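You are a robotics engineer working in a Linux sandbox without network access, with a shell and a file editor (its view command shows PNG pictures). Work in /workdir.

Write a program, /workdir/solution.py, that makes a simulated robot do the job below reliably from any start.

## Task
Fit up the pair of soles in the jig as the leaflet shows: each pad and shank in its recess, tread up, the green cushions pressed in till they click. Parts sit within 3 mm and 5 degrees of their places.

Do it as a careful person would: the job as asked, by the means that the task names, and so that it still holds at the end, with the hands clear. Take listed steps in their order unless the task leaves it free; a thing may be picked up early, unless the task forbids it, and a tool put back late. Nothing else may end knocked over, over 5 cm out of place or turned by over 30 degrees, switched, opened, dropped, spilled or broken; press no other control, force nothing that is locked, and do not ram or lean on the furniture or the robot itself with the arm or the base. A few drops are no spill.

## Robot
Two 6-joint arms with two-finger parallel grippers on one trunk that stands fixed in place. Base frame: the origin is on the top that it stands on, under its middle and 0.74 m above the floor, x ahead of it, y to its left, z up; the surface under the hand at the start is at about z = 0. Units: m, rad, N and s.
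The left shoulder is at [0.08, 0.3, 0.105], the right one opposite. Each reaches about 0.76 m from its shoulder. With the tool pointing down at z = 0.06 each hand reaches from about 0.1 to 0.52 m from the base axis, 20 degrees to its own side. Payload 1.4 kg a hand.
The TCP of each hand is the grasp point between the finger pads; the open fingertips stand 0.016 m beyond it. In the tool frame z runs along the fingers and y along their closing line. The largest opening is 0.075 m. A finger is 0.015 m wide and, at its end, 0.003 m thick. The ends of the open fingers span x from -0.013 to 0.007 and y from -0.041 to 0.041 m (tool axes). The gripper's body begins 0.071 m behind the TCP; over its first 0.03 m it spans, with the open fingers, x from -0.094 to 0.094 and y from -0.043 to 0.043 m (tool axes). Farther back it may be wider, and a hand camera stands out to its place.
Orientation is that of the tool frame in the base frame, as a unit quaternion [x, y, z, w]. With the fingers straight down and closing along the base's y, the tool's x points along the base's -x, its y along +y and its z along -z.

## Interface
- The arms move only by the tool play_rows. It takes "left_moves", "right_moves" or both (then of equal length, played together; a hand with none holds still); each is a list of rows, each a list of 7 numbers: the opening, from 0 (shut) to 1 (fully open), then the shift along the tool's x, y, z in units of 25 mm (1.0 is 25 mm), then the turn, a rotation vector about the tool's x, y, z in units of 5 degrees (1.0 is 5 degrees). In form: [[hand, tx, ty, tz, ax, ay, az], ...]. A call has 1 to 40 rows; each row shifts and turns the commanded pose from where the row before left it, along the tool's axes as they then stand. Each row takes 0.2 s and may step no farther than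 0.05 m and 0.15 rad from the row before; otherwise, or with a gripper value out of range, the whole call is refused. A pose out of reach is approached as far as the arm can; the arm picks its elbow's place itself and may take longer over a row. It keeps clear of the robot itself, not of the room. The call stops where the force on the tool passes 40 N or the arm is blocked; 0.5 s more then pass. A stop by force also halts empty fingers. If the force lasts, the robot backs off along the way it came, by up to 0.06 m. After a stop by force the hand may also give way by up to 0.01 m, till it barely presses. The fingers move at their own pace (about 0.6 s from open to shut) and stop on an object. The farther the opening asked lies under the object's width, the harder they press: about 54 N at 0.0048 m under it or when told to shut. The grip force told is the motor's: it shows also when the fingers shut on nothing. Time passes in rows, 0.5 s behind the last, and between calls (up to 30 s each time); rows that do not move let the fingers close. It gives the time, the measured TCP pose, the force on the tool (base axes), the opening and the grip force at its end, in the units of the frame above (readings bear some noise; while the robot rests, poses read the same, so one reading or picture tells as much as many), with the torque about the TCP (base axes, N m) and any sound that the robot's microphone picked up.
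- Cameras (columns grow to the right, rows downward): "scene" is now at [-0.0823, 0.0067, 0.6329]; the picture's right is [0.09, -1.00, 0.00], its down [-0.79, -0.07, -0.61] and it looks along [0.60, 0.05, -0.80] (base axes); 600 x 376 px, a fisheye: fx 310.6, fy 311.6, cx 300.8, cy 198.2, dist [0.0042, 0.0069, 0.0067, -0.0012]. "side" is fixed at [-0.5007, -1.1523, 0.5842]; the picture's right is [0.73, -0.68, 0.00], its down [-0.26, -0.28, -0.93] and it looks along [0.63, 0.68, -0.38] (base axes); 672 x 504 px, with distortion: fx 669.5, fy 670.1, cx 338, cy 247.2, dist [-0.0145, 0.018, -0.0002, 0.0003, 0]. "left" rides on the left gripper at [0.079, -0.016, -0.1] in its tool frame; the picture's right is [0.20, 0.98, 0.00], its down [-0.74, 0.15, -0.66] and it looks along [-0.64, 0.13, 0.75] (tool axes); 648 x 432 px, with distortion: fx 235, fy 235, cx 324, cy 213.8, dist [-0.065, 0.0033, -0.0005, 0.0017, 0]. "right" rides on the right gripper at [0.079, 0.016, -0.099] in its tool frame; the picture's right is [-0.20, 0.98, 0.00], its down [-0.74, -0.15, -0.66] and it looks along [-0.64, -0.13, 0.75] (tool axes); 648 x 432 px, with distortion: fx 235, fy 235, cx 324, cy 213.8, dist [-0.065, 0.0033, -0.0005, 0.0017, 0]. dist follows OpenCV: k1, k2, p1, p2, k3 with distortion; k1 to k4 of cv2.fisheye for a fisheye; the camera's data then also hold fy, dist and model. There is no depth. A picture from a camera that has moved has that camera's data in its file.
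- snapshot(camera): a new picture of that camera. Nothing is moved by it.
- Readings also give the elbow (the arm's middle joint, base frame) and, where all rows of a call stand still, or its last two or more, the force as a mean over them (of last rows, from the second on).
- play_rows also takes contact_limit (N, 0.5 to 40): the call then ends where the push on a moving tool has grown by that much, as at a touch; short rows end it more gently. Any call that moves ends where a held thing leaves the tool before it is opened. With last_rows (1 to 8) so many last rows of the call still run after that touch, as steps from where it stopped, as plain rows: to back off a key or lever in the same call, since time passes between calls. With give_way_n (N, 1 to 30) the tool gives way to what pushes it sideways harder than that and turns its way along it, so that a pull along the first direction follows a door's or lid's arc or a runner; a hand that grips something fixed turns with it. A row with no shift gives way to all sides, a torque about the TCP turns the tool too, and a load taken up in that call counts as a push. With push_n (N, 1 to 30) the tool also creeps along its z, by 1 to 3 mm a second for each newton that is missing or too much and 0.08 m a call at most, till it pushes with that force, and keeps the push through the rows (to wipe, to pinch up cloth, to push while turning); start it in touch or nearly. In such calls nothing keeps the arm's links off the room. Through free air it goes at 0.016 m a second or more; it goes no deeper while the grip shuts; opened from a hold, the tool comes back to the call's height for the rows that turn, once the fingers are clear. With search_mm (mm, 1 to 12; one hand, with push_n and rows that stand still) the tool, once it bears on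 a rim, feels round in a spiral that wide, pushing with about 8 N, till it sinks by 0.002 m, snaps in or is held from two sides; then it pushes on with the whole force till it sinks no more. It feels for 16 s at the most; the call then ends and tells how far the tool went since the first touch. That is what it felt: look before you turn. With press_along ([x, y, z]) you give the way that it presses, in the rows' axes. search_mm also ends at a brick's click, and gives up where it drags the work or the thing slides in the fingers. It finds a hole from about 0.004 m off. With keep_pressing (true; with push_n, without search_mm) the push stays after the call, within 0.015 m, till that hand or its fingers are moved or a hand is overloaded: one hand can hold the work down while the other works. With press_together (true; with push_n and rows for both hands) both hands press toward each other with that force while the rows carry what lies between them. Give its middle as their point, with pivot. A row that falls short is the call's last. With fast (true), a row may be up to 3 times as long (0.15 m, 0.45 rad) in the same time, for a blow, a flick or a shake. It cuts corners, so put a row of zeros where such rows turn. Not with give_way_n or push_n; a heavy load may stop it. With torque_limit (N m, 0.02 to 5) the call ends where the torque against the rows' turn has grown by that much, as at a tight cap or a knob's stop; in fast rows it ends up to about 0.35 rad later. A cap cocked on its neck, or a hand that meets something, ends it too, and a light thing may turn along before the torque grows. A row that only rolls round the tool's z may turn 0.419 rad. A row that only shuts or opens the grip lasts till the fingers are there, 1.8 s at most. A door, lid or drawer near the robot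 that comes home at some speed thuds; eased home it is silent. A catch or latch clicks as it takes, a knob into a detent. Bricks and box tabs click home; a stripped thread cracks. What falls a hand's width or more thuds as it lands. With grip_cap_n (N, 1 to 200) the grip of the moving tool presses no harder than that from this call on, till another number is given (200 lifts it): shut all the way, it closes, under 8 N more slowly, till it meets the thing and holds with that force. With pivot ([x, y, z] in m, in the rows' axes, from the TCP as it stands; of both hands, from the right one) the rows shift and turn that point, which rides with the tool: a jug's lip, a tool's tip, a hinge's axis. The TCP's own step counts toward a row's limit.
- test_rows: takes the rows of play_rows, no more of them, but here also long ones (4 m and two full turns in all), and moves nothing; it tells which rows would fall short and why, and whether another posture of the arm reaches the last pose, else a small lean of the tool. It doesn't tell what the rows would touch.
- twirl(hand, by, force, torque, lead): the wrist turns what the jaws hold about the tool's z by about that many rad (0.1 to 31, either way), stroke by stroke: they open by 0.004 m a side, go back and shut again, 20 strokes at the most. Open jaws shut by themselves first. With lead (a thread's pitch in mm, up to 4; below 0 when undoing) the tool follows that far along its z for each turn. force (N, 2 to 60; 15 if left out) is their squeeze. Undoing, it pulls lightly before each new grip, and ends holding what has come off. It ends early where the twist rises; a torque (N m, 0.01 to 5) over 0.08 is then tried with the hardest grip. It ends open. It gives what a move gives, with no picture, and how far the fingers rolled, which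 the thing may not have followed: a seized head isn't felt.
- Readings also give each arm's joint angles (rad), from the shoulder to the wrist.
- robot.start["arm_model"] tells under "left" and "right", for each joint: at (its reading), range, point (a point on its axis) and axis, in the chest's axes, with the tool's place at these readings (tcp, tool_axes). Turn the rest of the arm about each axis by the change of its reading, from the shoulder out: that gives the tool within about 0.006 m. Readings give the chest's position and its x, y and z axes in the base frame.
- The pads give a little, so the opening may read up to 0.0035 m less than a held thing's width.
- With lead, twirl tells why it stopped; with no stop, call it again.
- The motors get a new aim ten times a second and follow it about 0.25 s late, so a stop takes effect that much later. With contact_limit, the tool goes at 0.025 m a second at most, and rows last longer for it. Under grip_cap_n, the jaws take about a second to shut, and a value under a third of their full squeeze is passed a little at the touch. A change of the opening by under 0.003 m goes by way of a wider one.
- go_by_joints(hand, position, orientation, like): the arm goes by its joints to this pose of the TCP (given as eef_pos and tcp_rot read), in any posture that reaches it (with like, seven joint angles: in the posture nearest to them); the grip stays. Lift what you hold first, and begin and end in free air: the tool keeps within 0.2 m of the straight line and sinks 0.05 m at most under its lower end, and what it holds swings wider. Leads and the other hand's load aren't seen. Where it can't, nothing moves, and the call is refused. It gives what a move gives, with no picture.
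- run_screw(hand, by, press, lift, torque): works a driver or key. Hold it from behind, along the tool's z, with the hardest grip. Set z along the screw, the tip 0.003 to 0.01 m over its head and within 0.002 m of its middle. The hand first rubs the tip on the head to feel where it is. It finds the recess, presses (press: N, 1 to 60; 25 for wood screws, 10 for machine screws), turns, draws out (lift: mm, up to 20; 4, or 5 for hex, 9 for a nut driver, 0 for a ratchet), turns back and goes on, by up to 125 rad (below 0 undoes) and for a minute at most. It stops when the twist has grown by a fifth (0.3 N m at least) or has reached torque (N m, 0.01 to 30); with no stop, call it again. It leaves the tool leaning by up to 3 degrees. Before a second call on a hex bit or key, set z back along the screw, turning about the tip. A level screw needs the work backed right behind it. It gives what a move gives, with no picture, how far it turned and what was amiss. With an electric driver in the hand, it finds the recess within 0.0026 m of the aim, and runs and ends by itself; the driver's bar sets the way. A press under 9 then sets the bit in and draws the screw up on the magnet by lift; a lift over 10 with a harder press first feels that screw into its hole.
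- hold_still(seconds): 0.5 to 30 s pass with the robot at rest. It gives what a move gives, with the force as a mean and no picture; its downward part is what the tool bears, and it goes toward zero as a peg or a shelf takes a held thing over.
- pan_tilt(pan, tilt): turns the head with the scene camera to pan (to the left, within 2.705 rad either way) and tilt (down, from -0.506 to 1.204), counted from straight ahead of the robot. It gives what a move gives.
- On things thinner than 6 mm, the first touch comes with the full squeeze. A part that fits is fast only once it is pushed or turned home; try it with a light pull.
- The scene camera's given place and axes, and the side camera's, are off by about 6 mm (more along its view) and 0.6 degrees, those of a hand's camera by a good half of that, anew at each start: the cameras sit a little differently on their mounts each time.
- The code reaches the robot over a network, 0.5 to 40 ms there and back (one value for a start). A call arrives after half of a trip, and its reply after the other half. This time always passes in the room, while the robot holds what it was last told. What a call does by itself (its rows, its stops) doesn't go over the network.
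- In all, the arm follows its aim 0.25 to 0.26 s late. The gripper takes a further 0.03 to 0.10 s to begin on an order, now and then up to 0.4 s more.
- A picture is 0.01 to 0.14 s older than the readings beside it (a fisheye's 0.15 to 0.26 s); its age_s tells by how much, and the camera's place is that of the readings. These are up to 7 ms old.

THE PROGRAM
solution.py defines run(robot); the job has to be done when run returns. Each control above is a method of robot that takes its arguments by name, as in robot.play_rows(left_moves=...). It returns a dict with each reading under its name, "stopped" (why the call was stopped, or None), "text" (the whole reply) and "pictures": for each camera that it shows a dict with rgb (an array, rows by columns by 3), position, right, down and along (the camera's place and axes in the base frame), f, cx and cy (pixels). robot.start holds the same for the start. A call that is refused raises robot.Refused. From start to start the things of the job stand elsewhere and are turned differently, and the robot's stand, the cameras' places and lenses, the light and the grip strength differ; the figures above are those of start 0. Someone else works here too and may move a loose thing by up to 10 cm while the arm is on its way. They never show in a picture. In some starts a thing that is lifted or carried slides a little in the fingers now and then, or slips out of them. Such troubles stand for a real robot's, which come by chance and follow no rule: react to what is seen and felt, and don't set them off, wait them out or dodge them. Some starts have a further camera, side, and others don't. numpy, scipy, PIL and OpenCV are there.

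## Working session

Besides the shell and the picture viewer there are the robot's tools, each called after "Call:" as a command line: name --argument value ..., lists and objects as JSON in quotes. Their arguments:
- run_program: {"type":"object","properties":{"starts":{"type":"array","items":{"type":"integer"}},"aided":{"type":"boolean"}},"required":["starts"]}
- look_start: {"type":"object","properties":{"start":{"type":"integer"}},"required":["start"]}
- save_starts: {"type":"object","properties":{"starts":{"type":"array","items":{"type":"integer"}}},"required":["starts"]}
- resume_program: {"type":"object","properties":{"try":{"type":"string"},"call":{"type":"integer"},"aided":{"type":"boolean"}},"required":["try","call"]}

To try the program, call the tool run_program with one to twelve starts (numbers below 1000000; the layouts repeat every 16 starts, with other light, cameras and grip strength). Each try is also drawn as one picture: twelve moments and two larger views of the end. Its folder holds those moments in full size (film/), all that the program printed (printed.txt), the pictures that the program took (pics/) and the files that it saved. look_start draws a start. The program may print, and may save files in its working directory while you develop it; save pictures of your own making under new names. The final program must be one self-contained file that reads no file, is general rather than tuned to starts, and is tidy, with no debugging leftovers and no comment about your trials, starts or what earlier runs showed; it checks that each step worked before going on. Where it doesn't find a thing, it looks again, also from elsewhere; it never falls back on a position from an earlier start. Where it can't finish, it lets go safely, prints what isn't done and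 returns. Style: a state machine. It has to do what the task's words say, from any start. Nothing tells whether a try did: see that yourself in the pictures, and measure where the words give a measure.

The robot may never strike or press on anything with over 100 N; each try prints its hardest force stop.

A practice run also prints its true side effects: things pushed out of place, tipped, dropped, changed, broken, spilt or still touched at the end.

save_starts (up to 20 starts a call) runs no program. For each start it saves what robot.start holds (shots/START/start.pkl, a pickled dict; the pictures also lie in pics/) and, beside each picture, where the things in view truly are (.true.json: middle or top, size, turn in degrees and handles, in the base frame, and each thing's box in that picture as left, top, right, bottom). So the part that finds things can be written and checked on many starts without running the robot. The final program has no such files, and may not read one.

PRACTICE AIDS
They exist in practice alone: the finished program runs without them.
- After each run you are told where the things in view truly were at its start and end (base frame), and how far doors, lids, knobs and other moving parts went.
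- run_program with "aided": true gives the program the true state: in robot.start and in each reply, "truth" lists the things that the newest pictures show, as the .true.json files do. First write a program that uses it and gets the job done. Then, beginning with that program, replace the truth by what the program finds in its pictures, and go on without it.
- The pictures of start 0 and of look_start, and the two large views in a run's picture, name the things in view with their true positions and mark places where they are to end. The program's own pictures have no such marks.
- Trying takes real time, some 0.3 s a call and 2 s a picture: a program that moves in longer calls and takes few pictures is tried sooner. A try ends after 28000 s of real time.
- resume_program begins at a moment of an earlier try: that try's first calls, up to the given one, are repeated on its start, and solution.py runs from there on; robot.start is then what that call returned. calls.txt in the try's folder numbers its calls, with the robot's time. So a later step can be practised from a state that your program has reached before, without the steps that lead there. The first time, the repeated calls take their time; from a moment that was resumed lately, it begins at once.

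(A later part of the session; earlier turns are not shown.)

```bash
cd /workdir; cat src/p3_arm.py
```

```text
# ---------------------------------------------------------------------------------------------------- the room

# Points that bound the gripper's body and its camera, in the tool's frame.
BODY = np.array([[x, s * y, z] for x, y, z in [
    (-0.094, 0.043, -0.071), (-0.04, 0.052, -0.068), (0.012, 0.052, -0.065), (0.055, 0.043, -0.075),
    (0.098, 0.035, -0.086), (0.113, 0.035, -0.103), (0.08, 0.035, -0.135), (-0.094, 0.04, -0.13),
    (-0.085, 0.035, -0.2)] for s in (-1, 0, 1)])
WALL_X, TABLE_HALF, BASE_PLATE_HALF, TRAVEL_HEIGHT = 0.755, 0.72, (0.04, 0.105), 0.06


class Setback(Exception):
    """A step did not work; the state machine decides how to go on."""


def hand_points(width):
    return np.vstack([finger_corners(width, side)[[0, 3, 4]].reshape(-1, 3) for side in (-1, 1)] + [BODY])


class Room:
    """The things that stand too tall to be passed over."""

    def __init__(self):
        self.jig = None
        self.leaflet = None

    def clearance(self, X):
        """How far the nearest of some points is from the wall, the leaflet, the head's mast and the arms' bases."""
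        gaps = [WALL_X - X[:, 0], norm(X[:, :2]) - np.where(X[:, 2] < 0.08, 0.055, 0.04)]
        gaps += [np.maximum(norm(X[:, :2] - base[:2]) - 0.045, X[:, 2] - 0.15) for base in BASE.values()]
        if self.leaflet is not None:
            x, y, z = apply(inv(self.leaflet), X).T
            gaps.append(np.max([np.abs(x) - LEAFLET_HALF - 0.005, 0.85 * (LEAFLET_LEAN * z - y), z - LEAFLET_HEIGHT], 0))
        return np.min(gaps)


# ------------------------------------------------------------------------------------------------------ an arm
# What parts an arm's readings from its true pose: joint offsets, the seats of its base and of its camera, sag under
# load and backlash. These are the usual values and their spreads; Calibration finds the actual ones.

OFFSET, FOOT, SEAT, SAG, LASH = (slice(k, k + 6) for k in range(0, 30, 6))
MODEL_USUAL = np.r_[np.zeros(10), -0.012, np.zeros(7),
                    0, 0.0008, 0.0014, 0.007, 0.011, 0, 0.0034, 0.0012, 0.0007, 0.0008, 0.002, 0.002]
MODEL_SPREAD = np.r_[0.015, 0.015, 0.015, 0.06, 0.045, 0.045, 0.02, 0.02, 0.02, 0.008, 0.012, 0,
                     0.003, 0.003, 0.006, 0.006, 0.006, 0.006,
                     0, 0.0005, 0.0006, 0.004, 0.005, 0, 0.0007, 0.0003, 0.0003, 0.0005, 0.0008, 0.0008]
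JOINT_NOISE = 0.001
JOINT_STIFFNESS = np.array([130, 130, 130, 10, 10, 10])
HOME, REST_YAW = np.array([0, 0.44, 1.29, 1.42, 0, 0]), 1.35


class Arm:
    """Moves one arm to true poses, making up for its reading errors and its joints' friction."""

    def __init__(self, robot, hand, room):
        self.robot, self.hand, self.room = robot, hand, room
        self.model = MODEL_USUAL.copy()
        self.friction = np.array([0.0065, 0.007, 0.017, 0.014, 0.014, 0.015])
        self.u, self.side, self.clicks = None, np.zeros(6), 0
        self.read(robot.start)
        self.aim = self.u.copy()
        self.opening = float(np.clip(self.width / FULL_OPENING, 0, 1))
        self.load = np.zeros((0, 3))

    # What the readings mean.

    def read(self, reply):
        s, q = SIDE[self.hand], reply[self.hand + "_joint angles"]
        u = np.array([-s * q[0], q[1], q[3], q[4], s * (q[5] - np.pi / 2), -s * q[6]])
        miss, J = jacobian(lambda d: forward(self.hand, u + d)[:3, 3] - reply[self.hand + "_eef_pos"], 6)
        u -= J.T @ np.linalg.solve(J @ J.T + 0.03 * np.eye(3), miss)
        if self.u is not None:
            lash, lag = np.maximum(self.model[LASH], 0.0005), self.aim - u
            pushed = (np.abs(u - self.u) > 0.02) & (np.abs(lag) > 0.003)
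            self.side = np.where(pushed, np.sign(lag), np.clip(self.side + (u - self.u) / lash, -1, 1))
        self.u, self.width, self.reply = u, reply[self.hand + "_gripper_width"], reply

    def joints(self, u, side, model):
        return u + model[OFFSET] + model[SAG] * gravity_torques(self.hand, u) - model[LASH] * side

    def foot(self, model=None):
        """The motion that takes the arm from where it is read to stand to where it stands."""
        T = step((self.model if model is None else model)[FOOT])
        T[:3, 3] += BASE[self.hand] - T[:3, :3] @ BASE[self.hand]
        return T

    def tool_at(self, q, model=None):
        return self.foot(model) @ forward(self.hand, q)

    def camera_on(self, tool, model=None):
        return tool @ CAMERA_MOUNT[self.hand] @ step((self.model if model is None else model)[SEAT])

    @property
    def q(self):
        """The true joint angles."""
        return self.joints(self.u, self.side, self.model)

    @property
    def tool(self):
        return self.tool_at(self.q)

    def reading_for(self, q, side=0.0):
        return 2 * q - self.joints(q, side, self.model)

    def solve(self, T):
        """True joint angles for a true tool pose; None where the arm cannot take it."""
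        q = inverse(self.hand, inv(self.foot()) @ T)
        return q if q is not None and self.slack(q) >= 0 else None

    def slack(self, q):
        """How far the nearest joint is from its limit."""
        return np.minimum(q - self.model[OFFSET] - JOINT_MIN, JOINT_MAX + self.model[OFFSET] - q).min()

    def reach(self, T):
        q = self.solve(T)
        if q is None:
            raise Setback(f"a pose is out of the {self.hand} arm's reach")
        return q

    def look(self, margin=4):
        tool = self.tool
        view = View(self.robot.snapshot(camera=self.hand)["pictures"][self.hand], self.camera_on(tool))
        view.hide_hand(tool, self.width, margin)
        keep(self, view)  #DEV
        return view

    # Where it may go.

    def points(self, T, width=None):
        return apply(T, np.vstack([hand_points(self.opening * FULL_OPENING if width is None else width), self.load]))

    def clearance(self, q, width=None):
        """The least distance of the hand and its load from tall things, the arm's upper link and the other arm."""
        X = self.points(self.tool_at(q), width)
        shoulder, elbow, *wrist = apply(self.foot(), np.array(links(self.hand, q)[:4]))
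        along = np.clip((X - shoulder) @ (elbow - shoulder) / UPPER_ARM ** 2, 0, 1)
        return min(self.room.clearance(X), self.room.clearance(np.array(wrist)) - 0.035,
                   norm(X - shoulder - along[:, None] * (elbow - shoulder)).min() - 0.035,
                   norm(X[:, :2] - BASE[self.hand][:2] * [1, -1]).min() - 0.055)

    def lowest(self, q):
        return self.points(self.tool_at(q))[:, 2].min()

    def lifted(self, q, height):
        """Joint angles near q with which nothing of the hand hangs lower than a height."""
        q = q.copy()
        for _ in range(6):
            short = height - self.lowest(q)
            if short < 0.001:
                break
            higher = inverse(self.hand, raised(forward(self.hand, q), short))
            q = q - [0, short / 0.5, 0, 0, 0, 0] if higher is None else higher
            q = np.clip(q, JOINT_MIN + self.model[OFFSET], JOINT_MAX + self.model[OFFSET])
        return q

    def leg(self, a, b, height):
        way = gap(forward(self.hand, a), forward(self.hand, a + (b - a) / 20)) * 20
        count = int(max(norm(b - a) / 0.13, norm(way[3:]) / 0.12, norm(way[:3]) / 0.038)) + 1
        return [self.lifted(a + (b - a) * k / count, height) for k in range(1, count)] + [b]

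    def route(self, goal, height=TRAVEL_HEIGHT):
        """A path of joint angles to a goal that keeps clear of the room; None if there is none."""
        start = self.q
        height = min(height, self.lowest(goal))
        margin = min(0.02, self.clearance(start) - 0.003, self.clearance(goal) - 0.003)
        middle = (start + goal) / 2

        def drawn_in(q, roll):
            return self.lifted(np.array([q[0], 0.45, 1.85, 1.0, 0, roll]), height)

        for stops in ([], [drawn_in(middle, middle[5])], [drawn_in(start, start[5]), drawn_in(goal, goal[5])],
                      [drawn_in(start, start[5]), drawn_in(middle, 0), drawn_in(goal, goal[5])]):
            corners = [start] + stops + [goal]
            path = [q for a, b in zip(corners, corners[1:]) for q in self.leg(a, b, height)]
            if all(self.clearance(q) > margin for q in path):
                return path
        return None

    # Moving.

    def drag(self, q, direction):
        """How far the aim has to lead the joints for them to move in a direction."""
        load = np.abs(gravity_torques(self.hand, q))
        return direction * (self.friction + [0, 0.0019 * load[1], 0, 0, 0, 0]) - load * [0, 0.0003, 0.0008, 0.005, 0, 0]

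    def rows(self, aims, openings=None):
        """Rows that take the commanded pose through a list of aims, split where a step would be too long."""
        rows, last = [], self.aim
        for aim, opening in zip(aims, openings or [self.opening] * len(aims)):
            count = 1
            while True:
                poses = [forward(self.hand, last + (aim - last) * k / count) for k in range(count + 1)]
                steps = [gap(A, B) for A, B in zip(poses, poses[1:])]
                if all(norm(s[:3]) < 0.048 and norm(s[3:]) < 0.145 for s in steps):
                    break
                count += 1
            rows += [[float(opening), *map(float, s[:3] / 0.025), *map(float, s[3:] / np.radians(5))] for s in steps]
            last = aim
        return rows

    def play(self, aims, openings=None):
        aims = [np.clip(aim, JOINT_MIN - 0.03, JOINT_MAX + 0.03) for aim in aims]
        rows = self.rows(aims, openings)
        before = (self.hand, TAG[0], self.u, self.aim, aims[-4:], len(aims))  #DEV
        for k in range(0, len(rows), 40):
            reply = self.robot.play_rows(**{self.hand + "_moves": rows[k:k + 40]})
            note(self, reply)  #DEV
            self.clicks += any(sound in reply["text"].partition("heard:")[2] for sound in ("snap", "click"))
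            if reply["stopped"] or "out of reach" in reply["text"]:
                self.take_over(reply)
                raise Setback(f"the {self.hand} arm fell short: {reply['stopped'] or 'out of reach'}")
        self.aim, self.opening = aims[-1], rows[-1][0]
        self.read(reply)
        record(before + (self.u, reply[self.hand + "_ft_force"]))  #DEV
        return reply

    def take_over(self, reply):
        """Goes by the joints to a pose a little higher, because a stop leaves the commanded pose unknown."""
        self.read(reply)
        aim = self.aim = self.u.copy()
        higher = inverse(self.hand, raised(forward(self.hand, aim), 0.025))
        aim = np.clip(aim - [0, 0.04, 0, 0, 0, 0] if higher is None else higher, JOINT_MIN, JOINT_MAX)
        T = forward(self.hand, aim)
        log("take over", self.u, aim)  #DEV
        reply = self.robot.go_by_joints(hand=self.hand, position=T[:3, 3].tolist(), like=reply[self.hand + "_joint angles"],
                                        orientation=Rotation.from_matrix(T[:3, :3]).as_quat().tolist())
        note(self, reply)  #DEV
        self.aim = aim
        self.read(reply)
        log("   now", self.u - aim)  #DEV

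    def aims_along(self, path):
        aims, last, direction = [], self.q, self.side
        for q in path:
            direction = np.where(np.abs(q - last) > 0.0005, np.sign(q - last), direction)
            aims.append(self.reading_for(q, direction) + self.drag(q, direction))
            last = q
        return aims

    def pushing(self, T, force):
        """The joint angles to aim at for the tool to stay at a pose while it pushes with a force."""
        q = self.reach(T)
        J = jacobian(lambda d: apply(self.tool_at(q + d), TIP * UP), 6)[1]
        return q + J.T @ force / JOINT_STIFFNESS

    def follow(self, path):
        """Runs along a path of true joint angles, slowing toward its end."""
        before = path[-2] if len(path) > 1 else self.q
        if np.abs(path[-1] - before).max() > 0.03:
            path = path[:-1] + [before + (path[-1] - before) * k for k in (0.6, 0.9, 1.0)]
        return self.play(self.aims_along(path))

    def travel(self, goal, height=TRAVEL_HEIGHT):
        if self.lowest(self.q) < height - 0.015:
            self.follow(self.leg(self.q, self.lifted(self.q, height), 0.0))
        path = self.route(goal, height)
        if path is None:
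            raise Setback(f"no free path for the {self.hand} arm")
        self.follow(path)

    def line(self, T, pace=0.015):
        """True joint angles along the straight way to a pose."""
        start = self.tool
        way = gap(start, T)
        count = int(max(norm(way[:3]) / pace, norm(way[3:]) / 0.08)) + 1
        path = [self.solve(start @ step(way * k / count)) for k in range(1, count)]
        return [q for q in path if q is not None] + [self.reach(T)]

    def glide(self, T, pace=0.015):
        return self.follow(self.line(T, pace))

    def settle(self, T, across=0.001, height=0.0007, turn=0.006, tries=6):
        """Brings the tool to a pose by short corrections; tells whether it came within the tolerances."""
        scale = np.array([across, across, height, 0.012, 0.012, turn])
        extra = np.zeros((2, 6))
        for attempt in range(tries + 1):
            q, axes = self.q, np.kron(np.eye(2), T[:3, :3]) / scale[:, None]
            miss, J = jacobian(lambda d: axes @ gap(T, self.tool_at(q + d)), 6)
            log("   settle", (miss * scale * 1e3).round(1))  #DEV
            if np.abs(miss).max() < 1 or attempt == tries:
                return bool(np.abs(miss).max() < 1)
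            change = self.fewest_joints(miss, J)
            way = np.sign(change)
            slack = way * np.where(way > 0, extra[0], extra[1])
            moving = self.reading_for(q + change, way) + self.drag(q, way) + slack
            resting = self.u + np.clip(self.aim - self.u, self.drag(q, -0.6), self.drag(q, 0.6))
            self.play([np.where(way != 0, moving, resting)])
            short = (q + change - self.q) * way
            extra += [way > 0, way < 0] * np.clip(np.where(short > 0.8 * np.abs(change), short + 0.001, short), -0.004, 0.004)

    @staticmethod
    def fewest_joints(miss, J):
        """The joint changes that best remove an error, given that each joint that moves also errs a little."""
        def outcome(chosen):
            change = np.zeros(6)
            change[chosen] = -np.linalg.lstsq(J[:, chosen], miss, rcond=None)[0]
            return np.sum((miss + J @ change) ** 2) + 0.0012 ** 2 * np.sum(J[:, chosen] ** 2), change
        choices = [list(c) for n in range(1, 7) for c in itertools.combinations(range(6), n)]
        return min(map(outcome, choices), key=lambda pair: pair[0])[1]

    def grip(self, width):
        return self.play([self.aim], [float(np.clip(width / FULL_OPENING, 0, 1))])

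    def rest(self, yaw=REST_YAW):
        """Folds the arm and turns it to its own side."""
        self.travel(np.array([yaw * SIDE[self.hand], 0.0, 1.65, 1.3, 0, 0]), 0.1)

    def park(self):
        """Turns the arm to the back, where it hides the least of the table from the head."""
        self.rest(2.3)
        self.travel(np.array([2.3 * SIDE[self.hand], 0.45, 1.25, 1.35, 0, 0]), 0.1)


# ------------------------------------------------------------------------------------------------- calibration

class Calibration:
    """A Kalman filter over both arms' models and the jig's place, fed with the hand cameras' views of the jig."""

    def __init__(self, arms, room):
        self.arms, self.room = arms, room
        self.slots = {hand: np.r_[30 * k:30 * k + 30, 60:63] for k, hand in enumerate(arms)}
        self.state = np.r_[MODEL_USUAL, MODEL_USUAL, room.jig[:2, 3], heading(room.jig)]
        self.covariance = np.diag(np.r_[MODEL_SPREAD, MODEL_SPREAD, 0.02, 0.02, 0.04] ** 2)
        self.random = np.random.default_rng(0)
        for arm in arms.values():
            self.update(arm, lambda x, arm=arm: (arm.tool_at(arm.joints(HOME, 0, x), x)
                                                 - forward(arm.hand, HOME))[:3, 3], np.eye(3) * 0.004 ** 2)

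    def update(self, arm, miss, noise):
        """Takes in a measurement: `miss` of the arm's part of the state is zero but for noise."""
        slot, state = self.slots[arm.hand], self.state
        for _ in range(3):
            value, J = jacobian(lambda d: miss(state[slot] + d), 33)
            H = np.zeros((len(value), 63))
            H[:, slot] = J
            spread = H @ self.covariance @ H.T + noise
            surprise = value + H @ (self.state - state)
            gain = self.covariance @ H.T @ np.linalg.inv(spread)
            state = self.state - gain @ surprise
        log("   surprise %.1f" % (surprise @ np.linalg.solve(spread, surprise)))  #DEV
        if surprise @ np.linalg.solve(spread, surprise) > 80:
            return False
        self.state, self.covariance = state, self.covariance - gain @ spread @ gain.T
        for hand, each in self.arms.items():
            each.model = state[self.slots[hand]][:30]
        self.room.jig = flat(state[60], state[61], 0, state[62])
        return True

    @staticmethod
    def jig_in_camera(arm, u, side, x):
        return inv(arm.camera_on(arm.tool_at(arm.joints(u, side, x), x), x)) @ flat(x[30], x[31], 0, x[32])

    def sensitivity(self, arm, u, side):
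        x = self.state[self.slots[arm.hand]]
        M = self.jig_in_camera(arm, u, side, x)
        return jacobian(lambda d: gap(M, self.jig_in_camera(arm, u, side, x + d)), 33)[1]

    def doubt(self, arm):
        slot = self.slots[arm.hand]
        return self.covariance[np.ix_(slot, slot)]

    def search(self, view, spread):
        """The jig's pose in a view, among random poses around the expected one, drawn ever closer to the best."""
        rim, inward = (a[::3] for a in pocket_edges())
        border = Outline(box(JIG_HALF), 0.015)
        pale, dark = rim - 0.005 * inward, rim + 0.007 * inward
        inside, outside = (at_height(border.grown(d), JIG_TOP) for d in (-0.007, 0.012))
        shade = cv2.GaussianBlur(view.bright, (0, 0), 1.5)
        plate = cv2.GaussianBlur(sharpened(view.likeness(DARK)), (0, 0), 2.5)

        def contrast(field, Ms, high, low, scale):
            a, b = (view.pixels(X @ Ms[:, :3, :3].transpose(0, 2, 1) + Ms[:, None, :3, 3]) for X in (high, low))
            steps = np.clip((sample(field, a) - sample(field, b)) / scale, -1, 1)
            return np.mean(steps * (view.shows(a) & view.shows(b)), 1)

        M, mean = inv(view.place) @ self.room.jig, np.zeros(6)
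        for count in (1500, 600, 400, 400, 400):
            draws = self.random.multivariate_normal(mean, spread, count, check_valid="ignore")
            Ms = np.array([M @ step(d) for d in draws])
            score = contrast(shade, Ms, pale, dark, 0.2) + 0.5 * contrast(plate, Ms, inside, outside, 2.0)
            best = draws[np.argsort(score)[-20:]]
            mean, spread = best.mean(0), np.cov(best.T) + 0.1 * spread
        return view.place @ M @ step(mean)

    def observe(self, arm):
        """Takes a picture of the jig and learns from it; tells whether that worked."""
        view, u, side = arm.look(8), arm.u, arm.side
        J = self.sensitivity(arm, u, side)
        jitter = JOINT_NOISE ** 2 * J[:, OFFSET] @ J[:, OFFSET].T
        spread = J @ self.doubt(arm) @ J.T + jitter
        guess = self.search(view, 2 * spread) if np.trace(spread[:3, :3]) > 0.002 ** 2 else self.room.jig
        fit = Fit(view, view.rgb[..., 0], guess, pocket_edges(), (7, 5, 3, 2, 2), IN_SPACE, 4)
        log("   jig fit", round(fit.support, 2), round(fit.seen, 2), (gap(self.room.jig, fit.pose) * 1e3).round(1))  #DEV
        if fit.support < 0.6 or fit.seen < 0.2:
            return False
        M = inv(view.place) @ fit.pose
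        noise = np.linalg.inv(fit.information + np.eye(6)) + jitter + np.diag([2e-4] * 3 + [7e-4] * 3) ** 2
        return self.update(arm, lambda x: gap(M, self.jig_in_camera(arm, u, side, x)), noise)

    def viewpoints(self, arm, count=120):
        """Random postures from which the hand camera sees most of the jig's pockets."""
        rim, found = pocket_edges()[0][::8], []
        for _ in range(40000):
            draw = self.random.uniform
            place = BASE[arm.hand] * [1, 1, 0] + rz(draw(-1.5, 1.5)) @ [draw(0.15, 0.58), 0, draw(0.07, 0.2)]
            if norm(place - self.room.jig[:3, 3]) > 0.42:
                continue
            T = pose(rotmat([*self.random.normal(0, 0.35, 2), 0]) @ rz(draw(-np.pi, np.pi)) @ DOWN, place)
            x, y, z = apply(inv(arm.camera_on(T)) @ self.room.jig, rim).T
            in_sight = (np.abs(x) < 1.3 * z) & (y > -0.85 * z) & (y < np.where(np.abs(x) < 0.6 * z, 0.0, 0.5) * z)
            q = arm.solve(T) if in_sight.mean() > 0.6 else None
            if q is not None and arm.clearance(q) > 0.04 and arm.lowest(q) > 0.06:
                found.append(q)
                if len(found) == count:
                    break
        return found

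    def interest(self, arm):
        """Weights on the state whose product with its covariance is the mean square error of work on the table."""
        x, rows = self.state[self.slots[arm.hand]], []
        for yaw, (shoulder, elbow), roll in itertools.product((-0.7, 0.3), ((0.3, 2.3), (1.0, 1.1)), (-1.5, 0, 1.5)):
            u = np.array([yaw * SIDE[arm.hand], shoulder, elbow, np.pi - shoulder - elbow, 0, roll])
            T = arm.tool_at(arm.joints(u, 0, x), x)
            J = jacobian(lambda d: gap(T, arm.tool_at(arm.joints(u, 0, x + d), x + d)), 33)[1]
            rows.append(J[2:5] * [[1], [0.1], [0.1]])
        rows.append(np.eye(33)[12:14])
        rows = np.vstack(rows)
        return rows.T @ rows / 12

    def calibrate(self, arm, views=12):
        """Visits the viewpoints that tell most, until the arm is known well enough."""
        postures, interest = self.viewpoints(arm), self.interest(arm)
        Js = [self.sensitivity(arm, q, 0) for q in postures]
        learnt = 0
        for _ in range(2 * views):
            doubt = self.doubt(arm)
            log("  doubt %.2f mm" % (1e3 * np.sqrt(np.trace(interest @ doubt))))  #DEV
            if learnt >= views or not postures:
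                break
            height = 0.06 if learnt > 1 else 0.1

            def worth(k):
                J = Js[k]
                noise = JOINT_NOISE ** 2 * J[:, OFFSET] @ J[:, OFFSET].T + np.diag([4e-4] * 3 + [2e-3] * 3) ** 2
                gain = np.trace(interest @ doubt @ J.T @ np.linalg.solve(J @ doubt @ J.T + noise, J @ doubt))
                return gain * (arm.lowest(postures[k]) > height) / (3 + np.abs(postures[k] - arm.q).max())

            best = max(range(len(postures)), key=worth)
            Js.pop(best)
            path = arm.route(postures.pop(best), height + 0.01)
            if path is not None:
                arm.follow(path)
                learnt += self.observe(arm)
        return learnt >= views // 2
```

```bash
cd /workdir; cat src/p4_plan.py; cat src/d0_head.py src/e8.py
```

```text
# ---------------------------------------------------------------------------------------------------- planning

GRIP_HEIGHT, PUSH_HEIGHT, LONGEST_PUSH = 0.0043, 0.0035, 0.07
GRASP_TILTS = np.radians([0, -10, 10, -20, 20, -30, 30, -36, -42])


class Thing:
    """An item on the table or the jig. Its shape is None until a close look has told how it lies.

    It is missing from when a close look failed to make it out until it is spotted again; till then it is only an obstacle.
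    """

    def __init__(self, kind, T, shape=None, missing=False):
        self.kind, self.pose, self.shape, self.missing = kind, T, shape, missing
        self.moves = self.presses = self.setbacks = self.misses = 0
        self.clicked = False

    @property
    def xy(self):
        return self.pose[:2, 3]

    @property
    def top(self):
        return self.pose[:3, 3] + SHAPES[self.kind, 1].height * UP

    @property
    def on_table(self):
        return self.pose[2, 3] < 0.006

    def footprint(self):
        if self.shape is None:
            angles = np.arange(16) * np.pi / 8
            return self.xy + (SHAPES[self.kind, 1].radius + 0.005) * np.column_stack([np.cos(angles), np.sin(angles)])
        return apply(self.pose, at_height(self.shape.outline.points, 0))[:, :2]


class Relief:
    """A map of how high things stand on the table."""

    def __init__(self, room, arms, things):
        self.room, self.low, self.spacing = room, np.array([-0.2, -1.1]), 0.002
        self.heights = np.zeros((550, 1100), np.float32)
        areas = [(apply(room.jig, at_height(box(JIG_HALF), 0))[:, :2], JIG_TOP)]
        areas += [(apply(arm.foot(), BASE[arm.hand])[:2] + box(BASE_PLATE_HALF), 0.02) for arm in arms.values()]
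        areas += [(thing.footprint(), thing.top[2]) for thing in things]
        for points, height in sorted(areas, key=lambda area: area[1]):
            cv2.fillPoly(self.heights, [np.int32(16 * (points - self.low)[:, ::-1] / self.spacing)], height, shift=4)
        self.padded = cv2.dilate(self.heights, np.ones((3, 3)))
        self.distances = cv2.distanceTransform(np.uint8(self.heights == 0), cv2.DIST_L2, 5) * self.spacing

    def cells(self, X):
        index = np.int32((X[..., :2] - self.low) / self.spacing + 0.5)
        return np.clip(index[..., 0], 0, 549), np.clip(index[..., 1], 0, 1099)

    def headroom(self, X):
        return np.min(X[:, 2] - self.padded[self.cells(X)])

    def space(self, X):
        """How far points are from anything else on the table and from its ends."""
        sideways = TABLE_HALF - np.abs(X[:, 1] - self.room.jig[1, 3])
        return min(self.distances[self.cells(X)].min(), self.room.clearance(X), sideways.min(), X[:, 0].min())

    def free_places(self, shape, start, goal):
        """Poses on the table with room around an item, those nearest to the way between two points first."""
        rim = at_height(np.vstack([shape.outline.points[::4], 0.5 * shape.outline.points[::8]]), 0)
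        spots = Grid((0.14, -0.7), (0.53, 0.71), 0.02).at(0.0).reshape(-1, 3)
        for spot in spots[np.argsort(norm(spots[:, :2] - start) + norm(spots[:, :2] - goal))]:
            if self.space(spot[None]) > 0.04:
                for yaw in np.radians(np.arange(0, 360, 20)):
                    T = flat(*spot, yaw)
                    if self.space(apply(T, rim)) > 0.018:
                        yield T


def hover(tool, height):
    """A tool pose drawn back by a height, partly along the fingers."""
    way = UP - tool[:3, 2]
    return pose(tool[:3, :3], tool[:3, 3] + height * way / way[2])


def awkwardness(arm, tool, width, relief=None, least_height=0.016):
    """How awkward it is to come down to a tool pose; infinite where it cannot be done."""
    q = arm.solve(tool)
    if q is None or arm.slack(q) < 0.04:
        return np.inf
    body = apply(tool, BODY)
    height = body[:, 2].min()
    if height < least_height or relief is not None and relief.headroom(body) < 0.006:
        return np.inf
    clearance = arm.clearance(q, width)
    if clearance < 0.015 or arm.solve(hover(tool, 0.035)) is None:
        return np.inf
    return (0.02 / arm.slack(q) + 0.1 * abs(q[5]) + max(0.0, 1.0 - q[2]) + max(0.0, 0.04 - clearance) / 0.02
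            + max(0.0, 0.035 - height) / 0.03)


class Grasp:
    """One way for an arm to hold an item: the tool's pose in the item's frame."""

    def __init__(self, arm, shape, grip, flip, tilt, spare):
        point, angle, self.width = grip
        self.arm, self.shape, self.tilt = arm, shape, tilt
        self.rough = all(grip is not other for other in shape.grips)
        R = rz(angle - np.pi / 2 + flip) @ ry(tilt) @ DOWN
        rim = FINGER_RIM @ R.T
        height = 0.0125 if shape.kind == "midsole" else GRIP_HEIGHT
        touching = rim[rim[:, 2] - rim[:, 2].min() < shape.height - height]
        middle = (touching.min(0) + touching.max(0)) / 2
        self.tool = pose(R, np.array([*point, height]) - [*middle[:2], rim[:, 2].min()])
        self.opening = min(self.width + spare, FULL_OPENING)
        self.points = np.vstack([finger_points(self.opening - 0.004), finger_points(self.opening + 0.002)])

    def strain(self, T, relief=None):
        """How awkward the grasp is with the item at a pose; infinite where it cannot be done."""
        tool = T @ self.tool
        strain = awkwardness(self.arm, tool, self.opening, relief)
        if np.isfinite(strain) and relief is not None and relief.headroom(apply(tool, self.points)) < 0.0005:
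            return np.inf
        return strain + 2 * abs(self.tilt) + self.rough

    def strain_in_place(self, place):
        strain = self.strain(place) if abs(self.tilt) < 0.4 and not self.rough else np.inf
        if self.shape.kind == "midsole" or not np.isfinite(strain):
            return strain
        leads = rank_leads(self.arm, self.shape, inv(self.tool), self.width, place)
        return strain + (0.004 - leads[0][0]) / 0.002 if leads else np.inf


def grasps(arms, thing):
    spare = 0.02 if thing.on_table or thing.kind == "midsole" else 0.01
    return [Grasp(arm, thing.shape, grip, flip, tilt, spare) for tilt in GRASP_TILTS
            for grip in thing.shape.grips + thing.shape.rough_grips for arm in arms.values() for flip in (0, np.pi)]


def rank_leads(arm, shape, held, width, place):
    """Well-spaced bearings along which a held part can go corner first into its recess, best first, with their merits.

    A bearing is the better, the more leeway its corner has, the deeper the fingertips let it dip, and the less
    leverage it has to turn the part in the fingers.
    """
    tool = inv(held)
    tips = apply(tool, finger_points(width))
    options, ranked = [], []
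    for lead, leeway in shape.leeways.items():
        stages = [shape.leaning(lead, LEAN, forward, height) for forward, height in
                  ((-BACK_OFF, 0), (-BACK_OFF, 0.017), (0.004, 0))]
        shallow = max(0.0, RECESS_DEPTH - apply(stages[0], tips)[:, 2].min())
        merit = leeway - 1.5 * shallow - 0.06 * abs(apply(held, shape.corner(lead))[0])
        postures = (arm.solve(place @ T @ tool) for T in stages)
        if merit > 0 and all(q is not None and arm.slack(q) > 0.01 and arm.clearance(q, width) > 0.008 for q in postures):
            options.append((merit, lead))
    for merit, lead in sorted(options, reverse=True):
        if all(abs(wrap(lead - other)) > 0.7 for _, other in ranked):
            ranked.append((merit, lead))
    return ranked


def plan_move(arms, thing, place, relief):
    """A grasp and a pose to take a thing to: its place if one grasp will do, else a free spot on the way."""
    every = grasps(arms, thing)
    at_start = {g: g.strain(thing.pose, relief) for g in every}
    first = sorted((g for g in every if np.isfinite(at_start[g])), key=at_start.get)
    if not first:
        return None, None
    at_place = {g: g.strain_in_place(place) for g in every}
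    second = sorted((g for g in every if np.isfinite(at_place[g])), key=at_place.get)
    if not second:
        raise Setback(f"neither arm can put the {thing.shape.name} in its place")
    good = [g for g in second if at_place[g] < at_place[second[0]] + 1 + thing.moves]
    direct = [g for g in good if g in first and g.arm.solve(thing.pose @ g.tool)[2] > 0.9]
    if direct and (thing.on_table or thing.kind == "midsole"):
        return min(direct, key=lambda g: at_start[g] + at_place[g]), place
    options = []
    for T in relief.free_places(thing.shape, thing.xy, place[:2, 3]):
        onward = min(g.strain(T, relief) + at_place[g] for g in good[:4])
        if np.isfinite(onward):
            grasp = min(first[:8], key=lambda g: g.strain(T, relief) + at_start[g])
            cost = grasp.strain(T, relief) + at_start[grasp] + onward
            if np.isfinite(cost):
                options.append((cost, grasp, T))
        if len(options) == 80:
            break
    return min(options, key=lambda option: option[0])[1:] if options else (None, None)


def fingertips_on(arm, point, tilt, roll=0.0, swivel=0.0):
    """The tool's pose with the shut fingertips on a point, slanting away from the arm's base by a tilt."""
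    x, y = point[:2] - BASE[arm.hand][:2]
    R = rz(np.arctan2(y, x) + swivel) @ ry(-tilt) @ DOWN @ rz(roll)
    return pose(R, point - TIP * R[:, 2])


def fingertips_behind(thing, R, ahead, margin):
    """The pose of a tool with shut fingers that is ready to push a thing in a direction."""
    X = finger_points(0.0, 12) @ R.T
    lift = thing.pose[2, 3] + PUSH_HEIGHT - X[:, 2].min()
    axes = np.column_stack([ahead, np.cross(UP, ahead)])[:2]
    low, rim = X[X[:, 2] + lift < thing.top[2], :2] @ axes, thing.footprint() @ axes
    across = rim[:, 1].mean() - low[:, 1].mean()
    offsets = rim[:, None] - low - [0, across]
    along = offsets[np.abs(offsets[..., 1]) < 0.003, 0].min() - margin
    return pose(R, [*axes @ [along, across], lift])


def plan_push(arms, thing, relief):
    """An arm, its tool's pose behind a thing, and a shift that brings the thing toward where it can be gripped."""
    rim, tips = at_height(thing.footprint(), thing.pose[2, 3]), finger_points(0.0)
    every = [g for g in grasps(arms, thing) if g.tilt > -0.6 and not g.rough]

    def cost(arm, tool):
        strain = awkwardness(arm, tool, 0.0, relief, 0.011)
        free = np.isfinite(strain) and relief.headroom(apply(tool, tips)) > 0.001
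        return strain + np.arccos(-tool[2, 2]) if free else np.inf

    def way_to_go(ahead):
        """How far the thing must go in a direction to lie well within the room where it can be gripped."""
        within = False
        for distance in np.arange(0.02, 0.3, 0.02):
            near = distance < LONGEST_PUSH + 0.02
            if near and relief.space(rim + distance * ahead) <= 0:
                break
            T = flat(*(distance * ahead)) @ thing.pose
            before, within = within, any(np.isfinite(g.strain(T, relief if near else None)) for g in every)
            if before and within:
                return distance
        return None

    stances = [(arm, fingertips_on(arm, thing.top, tilt, roll, swivel)) for arm in arms.values()
               for tilt in (0.19, -0.2, -0.45, 0.45, 0.7, 0.8, 0.87, 0.93) for roll in (0, 0.8, -0.8, 1.57, -1.57, 1.8, -1.8)
               for swivel in (0, 0.2, -0.2)]
    stances = [(arm, tool[:3, :3]) for arm, tool in stances if arm.solve(tool) is not None]
    ways = [(way_to_go(ahead), ahead) for ahead in (rz(bearing)[:, 0] for bearing in np.radians(np.arange(0, 360, 15)))]
    options = []
    for distance, ahead in sorted((way for way in ways if way[0]), key=lambda way: way[0]):
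        for (arm, R), margin in itertools.product(stances, (0.006, 0.001, -0.003)):
            tool, shift = fingertips_behind(thing, R, ahead, margin), (min(distance, LONGEST_PUSH) + margin) * ahead
            first = cost(arm, tool)
            if np.isfinite(first) and all(np.isfinite(cost(arm, flat(*(k * shift)) @ tool)) for k in (1, 0.67, 0.33)):
                options.append((first + 15 * distance - 150 * margin, arm, tool, shift))
        if len(options) > 60:
            break
    if not options:
        raise Setback(f"neither arm can get at the {thing.shape.name}")
    return sorted(options, key=lambda option: option[0])[thing.setbacks % len(options)][1:]


def viewpoints(arms, target, distance):
    """Arms and joint angles with which a hand camera has a clear view of a point, best first, each from another side."""
    options, ranked = [], []
    for arm, tilt, roll, aside, farther in itertools.product(arms.values(), (0, 0.25, 0.5, 0.7, -0.25, -0.5),
                                                             (0, 0.8, -0.8, 1.6, -1.6), (0, 0.5, -0.5), (1, 1.25, 1.55)):
        R, ray = fingertips_on(arm, target, tilt, roll)[:3, :3], np.array([aside, -0.38, 1])
        T = pose(R, target - R @ apply(CAMERA_MOUNT[arm.hand], ray * distance * farther / norm(ray)))
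        q = arm.solve(T)
        if q is not None and arm.clearance(q, FULL_OPENING) > 0.025 and arm.lowest(q) > max(0.055, target[2] + 0.025):
            eye = arm.camera_on(T)[:3, 3] - target
            cost = 10 * norm(eye) + 2 * norm(eye[:2]) / eye[2] + 0.5 * abs(aside) + 0.3 * np.abs(q - arm.q).max()
            options.append((cost + 0.1 * abs(roll) + max(0.0, 1.3 - q[2]), eye, arm, q))
    for _, eye, arm, q in sorted(options, key=lambda option: option[0]):
        if all(norm(eye - other) > 0.4 * distance for other, _, _ in ranked):
            ranked.append((eye, arm, q))
    return [(arm, q) for _, arm, q in ranked]


import pickle, time as _time
KEPT = []; STEPS = []; TAG = [""]; CLOCK = [0.0]; TRUTH = {}
np.set_printoptions(precision=4, suppress=True, linewidth=200)
def log(*a):
    with open("log.txt", "a") as f: print("[%6.1f]" % CLOCK[0], *a, file=f)
def keep(arm, view):
    d = dict(tag=TAG[0], lens={k: v for k, v in view.lens.items() if k != "rgb"}, png=cv2.imencode(".png", np.asarray(view.lens["rgb"]))[1], place=view.place, clock=CLOCK[0])
    if arm is not None: d.update(hand=arm.hand, u=arm.u, side=arm.side, aim=arm.aim, model=arm.model, width=arm.width, tool=arm.tool)
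    d["truth"] = TRUTH.get("last")
    with open("kept.pkl", "ab") as f: pickle.dump(d, f)
    KEPT.append(1); log("   pic", len(KEPT) - 1, TAG[0])
def note(arm, reply):
    CLOCK[0] = reply["clock"]
    extra = [l for l in reply["text"].split("\n") if l.strip() and not l.startswith(("clock", "left_", "right_", "chest", "head")) and "joints allow" not in l]
    if reply["stopped"] or extra: log("!!", reply["stopped"], extra)
import io, os
CALLS = [0]
class Counting:
    def __init__(self, robot): self._r = robot; self.start = robot.start; self.Refused = robot.Refused
    def __getattr__(self, name):
        f = getattr(self._r, name)
        def g(**kw):
            CALLS[0] += 1
            r = f(**kw)
            if "clock" in r: CLOCK[0] = r["clock"]
            if "truth" in r: TRUTH["last"] = r["truth"]
            return r
        return g
def _cls(name): return globals()[name]
class _P(pickle.Pickler):
    def persistent_id(self, o):
        if isinstance(o, Counting): return ("robot",)
        if isinstance(o, Shape): return ("shape", o.kind, o.mirror)
        if isinstance(o, type) and globals().get(o.__name__) is o: return ("class", o.__name__)
        if isinstance(o, dict) and "pictures" in o: return ("reply", {k: v for k, v in o.items() if k != "pictures"})
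    def reducer_override(self, o):
        if not isinstance(o, type) and globals().get(type(o).__name__) is type(o): return (object.__new__, (type(o),), o.__dict__)
        return NotImplemented
class _U(pickle.Unpickler):
    def persistent_load(self, p):
        return self.robot if p[0] == "robot" else SHAPES[p[1], p[2]] if p[0] == "shape" else p[1] if p[0] == "reply" else globals()[p[1]]
def checkpoint(job, state):
    os.makedirs("ck", exist_ok=True)
    with open("ck/%d.pkl" % CALLS[0], "wb") as f: _P(f, 4).dump((job, state))
    TAG[0] = state; log("CK", CALLS[0], state, job.thing and (job.thing.shape.name if job.thing.shape else job.thing.kind))
def restore(robot, run, call):
    with open("/workdir/runs/%s/ck/%d.pkl" % (run, call), "rb") as f:
        u = _U(f); u.robot = robot; CALLS[0] = call
        return u.load()
def record(x):
    with open("moves.pkl", "ab") as f: pickle.dump(x, f)
def tru(kind, xy):
    T = [t for t in TRUTH.get("last", []) if kind.split()[-1] in t["name"]]
    if not T: return None
    t = min(T, key=lambda t: norm(np.array(t["centre"][:2]) - xy)); return t["centre"], t["yaw"], t["tilt"], t["foot_top_z"]
def run(robot):
    robot = Counting(robot)
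    if RESUME:
        job, state = restore(robot, *RESUME)
        fresh = Job(robot)
        for k, v in fresh.__dict__.items(): job.__dict__.setdefault(k, v)
        for t in job.loose + list(job.seated.values()): [t.__dict__.setdefault(k, v) for k, v in Thing("shank", None).__dict__.items()]
        if job.head_seat is not None: job.calibrated = True
        job.run("plan" if state == "pick" else state)
    else:
        Job(robot).run()
```

```bash
cd /workdir; sed -n 1,300p src/p5_job.py
```

```text
# ----------------------------------------------------------------------------------------------------- the job

TABLE = Grid((0.01, -0.95), (0.76, 0.85), 0.003)
NEARLY_ON_PLANE = (0.005, 0.005, 0.001, 0.002, 0.002, 0.02)
SOLE_TOP = POCKET_FLOOR + MIDSOLE_HEIGHT
STAGES = (("midsole",), ("shank",), ("cushion",), ("heel pad", "inner pad", "outer pad", "toe pad"))
# Offsets in mm by which open fingers rock a midsole until it drops into its pocket.
ROCKING = [(0, 0), (3.5, 0), (0, 0), (-3.5, 0), (0, 0), (0, 5), (0, 10), (3, 9), (-3, 9), (0, 5), (0, 0), (0, -5),
           (0, -10), (3, -9), (-3, -9), (0, -5), (0, 0), (3.5, 0), (0, 0), (-3.5, 0), (0, 0)]
MOST_SETBACKS, MOST_SURVEYS, MOST_STEPS = 30, 12, 450


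class Job:
    """The state machine. Each state is a method that returns the name of the next one."""

    def __init__(self, robot):
        self.robot, self.room = robot, Room()
        self.arms = {hand: Arm(robot, hand, self.room) for hand in SIDE}
        self.arm = self.arms["left"]
        self.calibrated, self.head_seat = False, None
        self.loose, self.seated, self.inspected = [], {}, False
        self.thing = self.grasp = self.target = self.held = None
        self.setbacks = self.surveys = self.vain_surveys = 0

    def run(self, state="locate"):
        for _ in range(MOST_STEPS):
            if state == "finish":
                break
            checkpoint(self, state)  #DEV
            try:
                state = getattr(self, state)()
            except (Setback, self.robot.Refused) as trouble:
                print(f"{state}: {trouble}")
                log("SETBACK", state, trouble)  #DEV
                self.setbacks += 1
                if self.thing is not None:
                    self.thing.setbacks += 1
                state = "recover" if self.setbacks < MOST_SETBACKS else "finish"
        self.finish()

    # What is known.

    def open_seats(self, kinds):
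        return [SHAPES[kind, mirror] for kind in kinds for mirror in (1, -1) if (kind, mirror) not in self.seated]

    def wanted(self):
        """The kinds that are still lacking in the first stage that is not yet done."""
        return next(([seat.kind for seat in self.open_seats(stage)] for stage in STAGES if self.open_seats(stage)), [])

    def place_of(self, shape):
        base = self.room.jig if shape.kind == "midsole" else self.place_of(SHAPES["midsole", shape.mirror])
        return base @ shape.seat

    def relief(self):
        """The relief of all things but the one in work."""
        return Relief(self.room, self.arms, [t for t in self.loose + list(self.seated.values()) if t is not self.thing])

    def lying_at(self, xy, yaw):
        """The pose of a part that lies on whatever stands there."""
        soles = [thing for thing in self.seated.values() if thing.kind == "midsole"]
        relief = Relief(self.room, self.arms, soles)
        return flat(*xy, max(0.0, relief.heights[relief.cells(xy)] - 0.002), yaw)

    def holding(self):
        return self.held is not None and self.arm.width > self.grasp.width - 0.012

    # Looking.

    def use(self, arm):
        """Makes an arm the working one, with the other out of its way."""
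        for other in self.arms.values():
            if other is not arm and other.q[0] * SIDE[other.hand] < REST_YAW - 0.1:
                other.rest()
        self.arm = arm

    def head_view(self, pan):
        self.robot.pan_tilt(pan=float(pan), tilt=0.98)
        self.robot.hold_still(seconds=0.5)
        view = View(self.robot.snapshot(camera="scene")["pictures"]["scene"])
        if self.head_seat is not None:
            view.place = view.place @ self.head_seat
        keep(None, view)  #DEV
        return view

    def hide_arms(self, view):
        cube = 0.035 * np.array(list(itertools.product((-1, 1), repeat=3)))
        for arm in self.arms.values():
            foot = apply(arm.foot(), BASE[arm.hand]) * [1, 1, 0]
            joints = np.vstack([foot + 0.035 * UP, apply(arm.foot(), np.array(links(arm.hand, arm.q)[:4]))])
            for a, b in zip(joints, joints[1:]):
                view.hide(np.vstack([a + cube, b + cube]), 2)
            view.hide(arm.points(arm.tool), 4)
            view.hide(foot + at_height(box(BASE_PLATE_HALF), 0.01), 1)

    def hand_view(self, point, distance, skip=0):
        """A hand camera's view of a point, from the best place after so many others."""
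        options = viewpoints(self.arms, point, distance)
        if not options:
            raise Setback("no hand camera can get a view of the place")
        arm, q = options[skip % len(options)]
        self.use(arm)
        arm.opening = 1.0
        arm.travel(q)
        return arm.look()

    def take_stock(self, view, grid):
        """Strikes out the things that a view shows to be gone, and lists those that are new in it."""
        table, (low, high) = view.likeness(["table"]), grid.xy[[0, -1], [0, -1]]
        for thing in [t for t in self.loose if np.all((low < t.xy) & (t.xy < high))]:
            uv = view.project(at_height(0.6 * thing.xy + 0.4 * thing.footprint(), thing.top[2] - 0.003))
            if view.shows(uv).all() and np.mean(sample(table, uv) > 0) > 0.8:
                log("   gone", thing.kind, thing.xy)  #DEV
                self.loose.remove(thing)
        for shape in self.open_seats(["midsole"]):
            if all(thing.shape is not shape or thing.missing for thing in self.loose):
                score, T = spot_midsole(view, shape.mirror)
                log("   midsole", round(score, 2), T[:2, 3])  #DEV
                if score > 0.55 and all(norm(T[:2, 3] - t.xy) > 0.05 for t in self.seated.values()):
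                    self.loose = [t for t in self.loose if t.shape is not shape] + [Thing("midsole", T, shape)]
        relief = Relief(self.room, self.arms, [thing for thing in self.loose if thing.kind == "midsole"])
        for kind, xy in spot_parts(view, grid):
            known = [t for t in self.loose if t.kind != "midsole" and norm(xy - t.xy) < (0.045 if t.missing else 0.025)]
            for thing in known:
                if thing.missing:
                    thing.kind, thing.pose, thing.shape, thing.missing = kind, flat(*xy), None, False
            within_reach = min(norm(xy - base[:2]) for base in BASE.values()) < 0.77
            if not known and within_reach and relief.space(np.array([[*xy, 0]])) > 0.008:
                log("   new", kind, xy)  #DEV
                self.loose.append(Thing(kind, flat(*xy)))

    def refit(self, view, thing, reaches):
        if thing.kind == "midsole":
            return fit_midsole(view, thing.shape.mirror, thing.pose, (12,) + reaches, IN_SPACE)
        field = view.part_field(thing.kind, not thing.on_table and self.held is None)
        return fit_part(view, thing.shape, thing.pose, reaches, ON_PLANE, field)

    def matches(self, view, thing):
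        """Shapes and fits of what looks like a thing in a view, the likeliest first."""
        if thing.shape is not None:
            yield thing.shape, self.refit(view, thing, (8, 6, 4, 2, 2))
        if thing.kind == "midsole":
            for other in self.seated.values():
                view.hide(apply(other.pose, other.shape.hull()), 2)
            for z in (0.0, JIG_TOP):
                T = spot_midsole(view, thing.shape.mirror, z)[1]
                yield thing.shape, fit_midsole(view, thing.shape.mirror, T, (12, 8, 6, 4, 2, 2), IN_SPACE)
            return
        if not thing.on_table:
            yield identify_part(view, thing.kind, thing.xy, thing.pose[2, 3])
        others = [t.xy for t in self.loose if t is not thing]
        spots = [xy for kind, xy in spot_parts(view, Grid(thing.xy - 0.16, thing.xy + 0.16, 0.0015))
                 if lookalikes(kind) == lookalikes(thing.kind)
                 and all(norm(xy - other) > min(0.025, norm(xy - thing.xy)) for other in others)]
        for xy in sorted(spots, key=lambda xy: norm(xy - thing.xy))[:3]:
            yield identify_part(view, thing.kind, xy)

    def recognise(self, view, thing):
        """Finds a thing near where it is thought to lie, and notes its shape and pose; tells whether it was there."""
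        for shape, fit in self.matches(view, thing):
            log("   match", shape.name, round(fit.support, 2), round(fit.seen, 2), fit.pose[:3, 3], np.degrees(heading(fit.pose)).round(1), (gap(thing.pose, fit.pose) * 1e3).round(1))  #DEV
            unmoved = shape is thing.shape and np.all(np.abs(gap(thing.pose, fit.pose)) < [0.006] * 3 + [0.1] * 3)
            if fit.support > max(0.35, 0.65 - 0.1 * unmoved - 0.12 * thing.misses) and fit.seen > 0.4:
                if thing.shape is None or shape.kind != thing.kind or shape.kind in HANDED:
                    thing.kind, thing.shape = shape.kind, shape
                thing.pose = fit.pose
                return True
        return False

    def sight_place(self, view, shape, T, near):
        """Where a view shows an item's place to be, leaving out the item itself at pose T; None if it doesn't show."""
        view.hide(apply(T, shape.hull()), 4)
        for other in self.seated.values():
            if other.kind != "midsole" or shape.kind == "midsole":
                view.hide(apply(other.pose, other.shape.hull()), 3)
        base = near @ inv(shape.seat)
        if shape.kind == "midsole":
            fit = Fit(view, view.rgb[..., 0], base, pocket_edges(), (6, 4, 2, 2), NEARLY_ON_PLANE, 4)
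        else:
            empty = [kind for kind in PARTS if (kind, shape.mirror) not in self.seated]
            fit = fit_midsole(view, shape.mirror, base, (7, 4, 2, 2), NEARLY_ON_PLANE, empty)
        log("   place", round(fit.support, 2), round(fit.seen, 2), (gap(near, fit.pose @ shape.seat) * 1e3).round(1))  #DEV
        return fit.pose @ shape.seat if fit.support > 0.55 and fit.seen > 0.12 else None

    def sits(self, view, thing):
        """Tells whether a view shows an item lying in its place."""
        shape, hidden = thing.shape, view.hidden.copy()
        place = self.sight_place(view, shape, thing.pose, thing.pose)
        view.hidden = hidden
        if shape.kind == "midsole":
            fit = self.refit(view, thing, (8, 5, 3, 2, 2))
            miss = np.abs(gap(thing.pose if place is None else place, fit.pose))
            log("   sits", round(fit.support, 2), round(fit.seen, 2), (miss * 1e3).round(1))  #DEV
            return fit.support > 0.6 and bool(np.all(miss < [0.004, 0.004, 0.003, 0.015, 0.035, 0.03]))
        stray, seen = (np.inf, 0.0) if place is None else misfit(view, shape, place)
        log("   sits", shape.name, round(stray * 1e3, 1), round(seen, 2), tru(thing.kind, thing.xy))  #DEV
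        return stray < 0.0033 and seen > 0.6

    def confirm(self, thing, view):
        """Checks a placed item in a view and, if in doubt, in two more; lists it as loose again if it is not in place."""
        if self.sits(view, thing) or any(self.sits(self.hand_view(thing.top, look_distance(thing), k), thing) for k in (0, 1)):
            return True
        print(f"the {thing.shape.name} does not sit in its place")
        del self.seated[thing.kind, thing.shape.mirror]
        thing.pose = raised(thing.pose, 0.002)
        self.loose.append(thing)
        return False

    # Handling.

    def come_above(self, tool):
        arm = self.arm
        above = arm.reach(tool)
        arm.travel(arm.lifted(above, TRAVEL_HEIGHT))
        arm.follow(arm.leg(arm.q, above, 0.0))

    def carry_to(self, T):
        self.come_above(T @ inv(self.held))
        if not self.holding():
            raise Setback(f"the {self.thing.kind} is no longer in the fingers")

    def let_go(self, extra):
        arm = self.arm
        arm.grip(arm.width + extra)
        arm.load, self.held = np.zeros((0, 3)), None
        arm.glide(hover(arm.tool, 0.03))

    def rock_in(self):
        """Lowers the held midsole onto its pocket, loosens the grip and rocks it until it drops in."""
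        arm = self.arm

        def at(height, x=0.0, y=0.0):
            return arm.reach(self.target @ flat(x, y, height) @ inv(self.held))

        arm.follow([at(JIG_TOP - POCKET_FLOOR + above) for above in (0.008, 0.004, 0.001, -0.002)])
        arm.grip(arm.width + 0.003)
        arm.follow([at(0.003, x / 1000, y / 1000) for x, y in ROCKING for _ in range(2)])

    def lead_in(self, lead):
        """Dips the held part's corner into its recess, pushes that against the wall and lays the part down."""
        arm, shape = self.arm, self.thing.shape
        ahead, corner = self.target[:3, :3] @ rz(lead)[:, 0], shape.corner(lead)

        def tool(tilt, forward, height, twist=0.0):
            return self.target @ shape.leaning(lead, tilt * LEAN, forward, height, twist) @ inv(self.held)

        def pushing(T, push, press):
            return arm.pushing(T, push * ahead - press * UP)

        arm.follow([arm.reach(tool(tilt, -BACK_OFF, 0.017)) for tilt in (0.25, 0.5, 0.75, 0.9, 1, 1)]
                   + [arm.reach(tool(1, -BACK_OFF, height)) for height in (0.015, 0.013, 0.011, 0.009)])
        poised = tool(1, -BACK_OFF, 0.009)
        if norm((apply(arm.tool @ self.held, corner) - apply(poised @ self.held, corner))[:2]) > 0.002:
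            arm.settle(poised, across=0.0015, height=0.0025, turn=0.015, tries=3)
        arm.follow([arm.reach(tool(1, -BACK_OFF, height)) for height in (0.007, 0.005, 0.003, 0.001, 0)]
                   + [pushing(tool(1, -BACK_OFF, 0), 0, press) for press in (0.7, 1.5)])
        landing = 1.5 * RECESS_DEPTH / np.ptp(shape.outline.points @ rz(lead)[:2, 0]) / LEAN
        arm.follow([pushing(tool(1, k * 0.0005 - (1 - k) * BACK_OFF, 0), 2.5 * k, 1.5) for k in (0.25, 0.5, 0.75, 1, 1)]
                   + [pushing(tool(tilt, 0.0005, 0), 2.5, 2) for tilt in np.linspace(1, landing, 7)])
        arm.follow([pushing(tool(landing * (1 - k), 0.0005, 0, WIGGLE * np.sin(6 * np.pi * k)), 2.2, 3)
                    for k in np.linspace(0, 1, 25)[1:]] + 2 * [pushing(tool(0, 0, 0), 0, 3)])

    def aim_again(self):
        """Looks at the held item's place and corrects the target; gives the item's offset from it, or None."""
        T = self.arm.tool @ self.held
        place = self.sight_place(self.arm.look(), self.thing.shape, T, self.target)
        if place is None:
            return None
        self.target = place
        return gap(place, T)

    # The states.

    def locate(self):
        """Finds the jig and the leaflet with the head camera."""
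        for arm in self.arms.values():
            arm.rest()
        for pan in (0.0, -0.3, 0.3):
            view = self.head_view(pan)
            score, self.room.jig = spot_jig(view, Grid((0.1, -0.6), (0.64, 0.6), 0.006))
            self.room.leaflet = spot_leaflet(view, self.room.jig)
            log("jig", score, self.room.jig[:2, 3], self.room.leaflet is not None)  #DEV
            if score > 0.3 and self.room.leaflet is not None:
                return "calibrate"
        raise Setback("the jig and its leaflet were not seen")

    def calibrate(self):
        """Learns both arms' errors on the jig, and then the head camera's."""
        seen_at, calibration = self.room.jig, Calibration(self.arms, self.room)
        for arm in self.arms.values():
            self.use(arm)
            if not calibration.calibrate(arm):
                raise Setback(f"the {arm.hand} hand's camera did not find the jig")
            arm.park()
        view = self.head_view(0.0)
        fit = Fit(view, view.rgb[..., 0], seen_at, pocket_edges(), (4, 3, 2, 2), (0.01, 0.01, 0.006, 0.003, 0.003, 0.03), 4)
        self.head_seat = inv(view.place) @ self.room.jig @ inv(fit.pose) @ view.place
        log("head", fit.support, (gap(np.eye(4), self.head_seat) * 1e3).round(1))  #DEV
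        view.place = view.place @ self.head_seat
        leaflet = spot_leaflet(view, self.room.jig)
        self.room.leaflet = self.room.jig @ inv(fit.pose) @ self.room.leaflet if leaflet is None else leaflet
```

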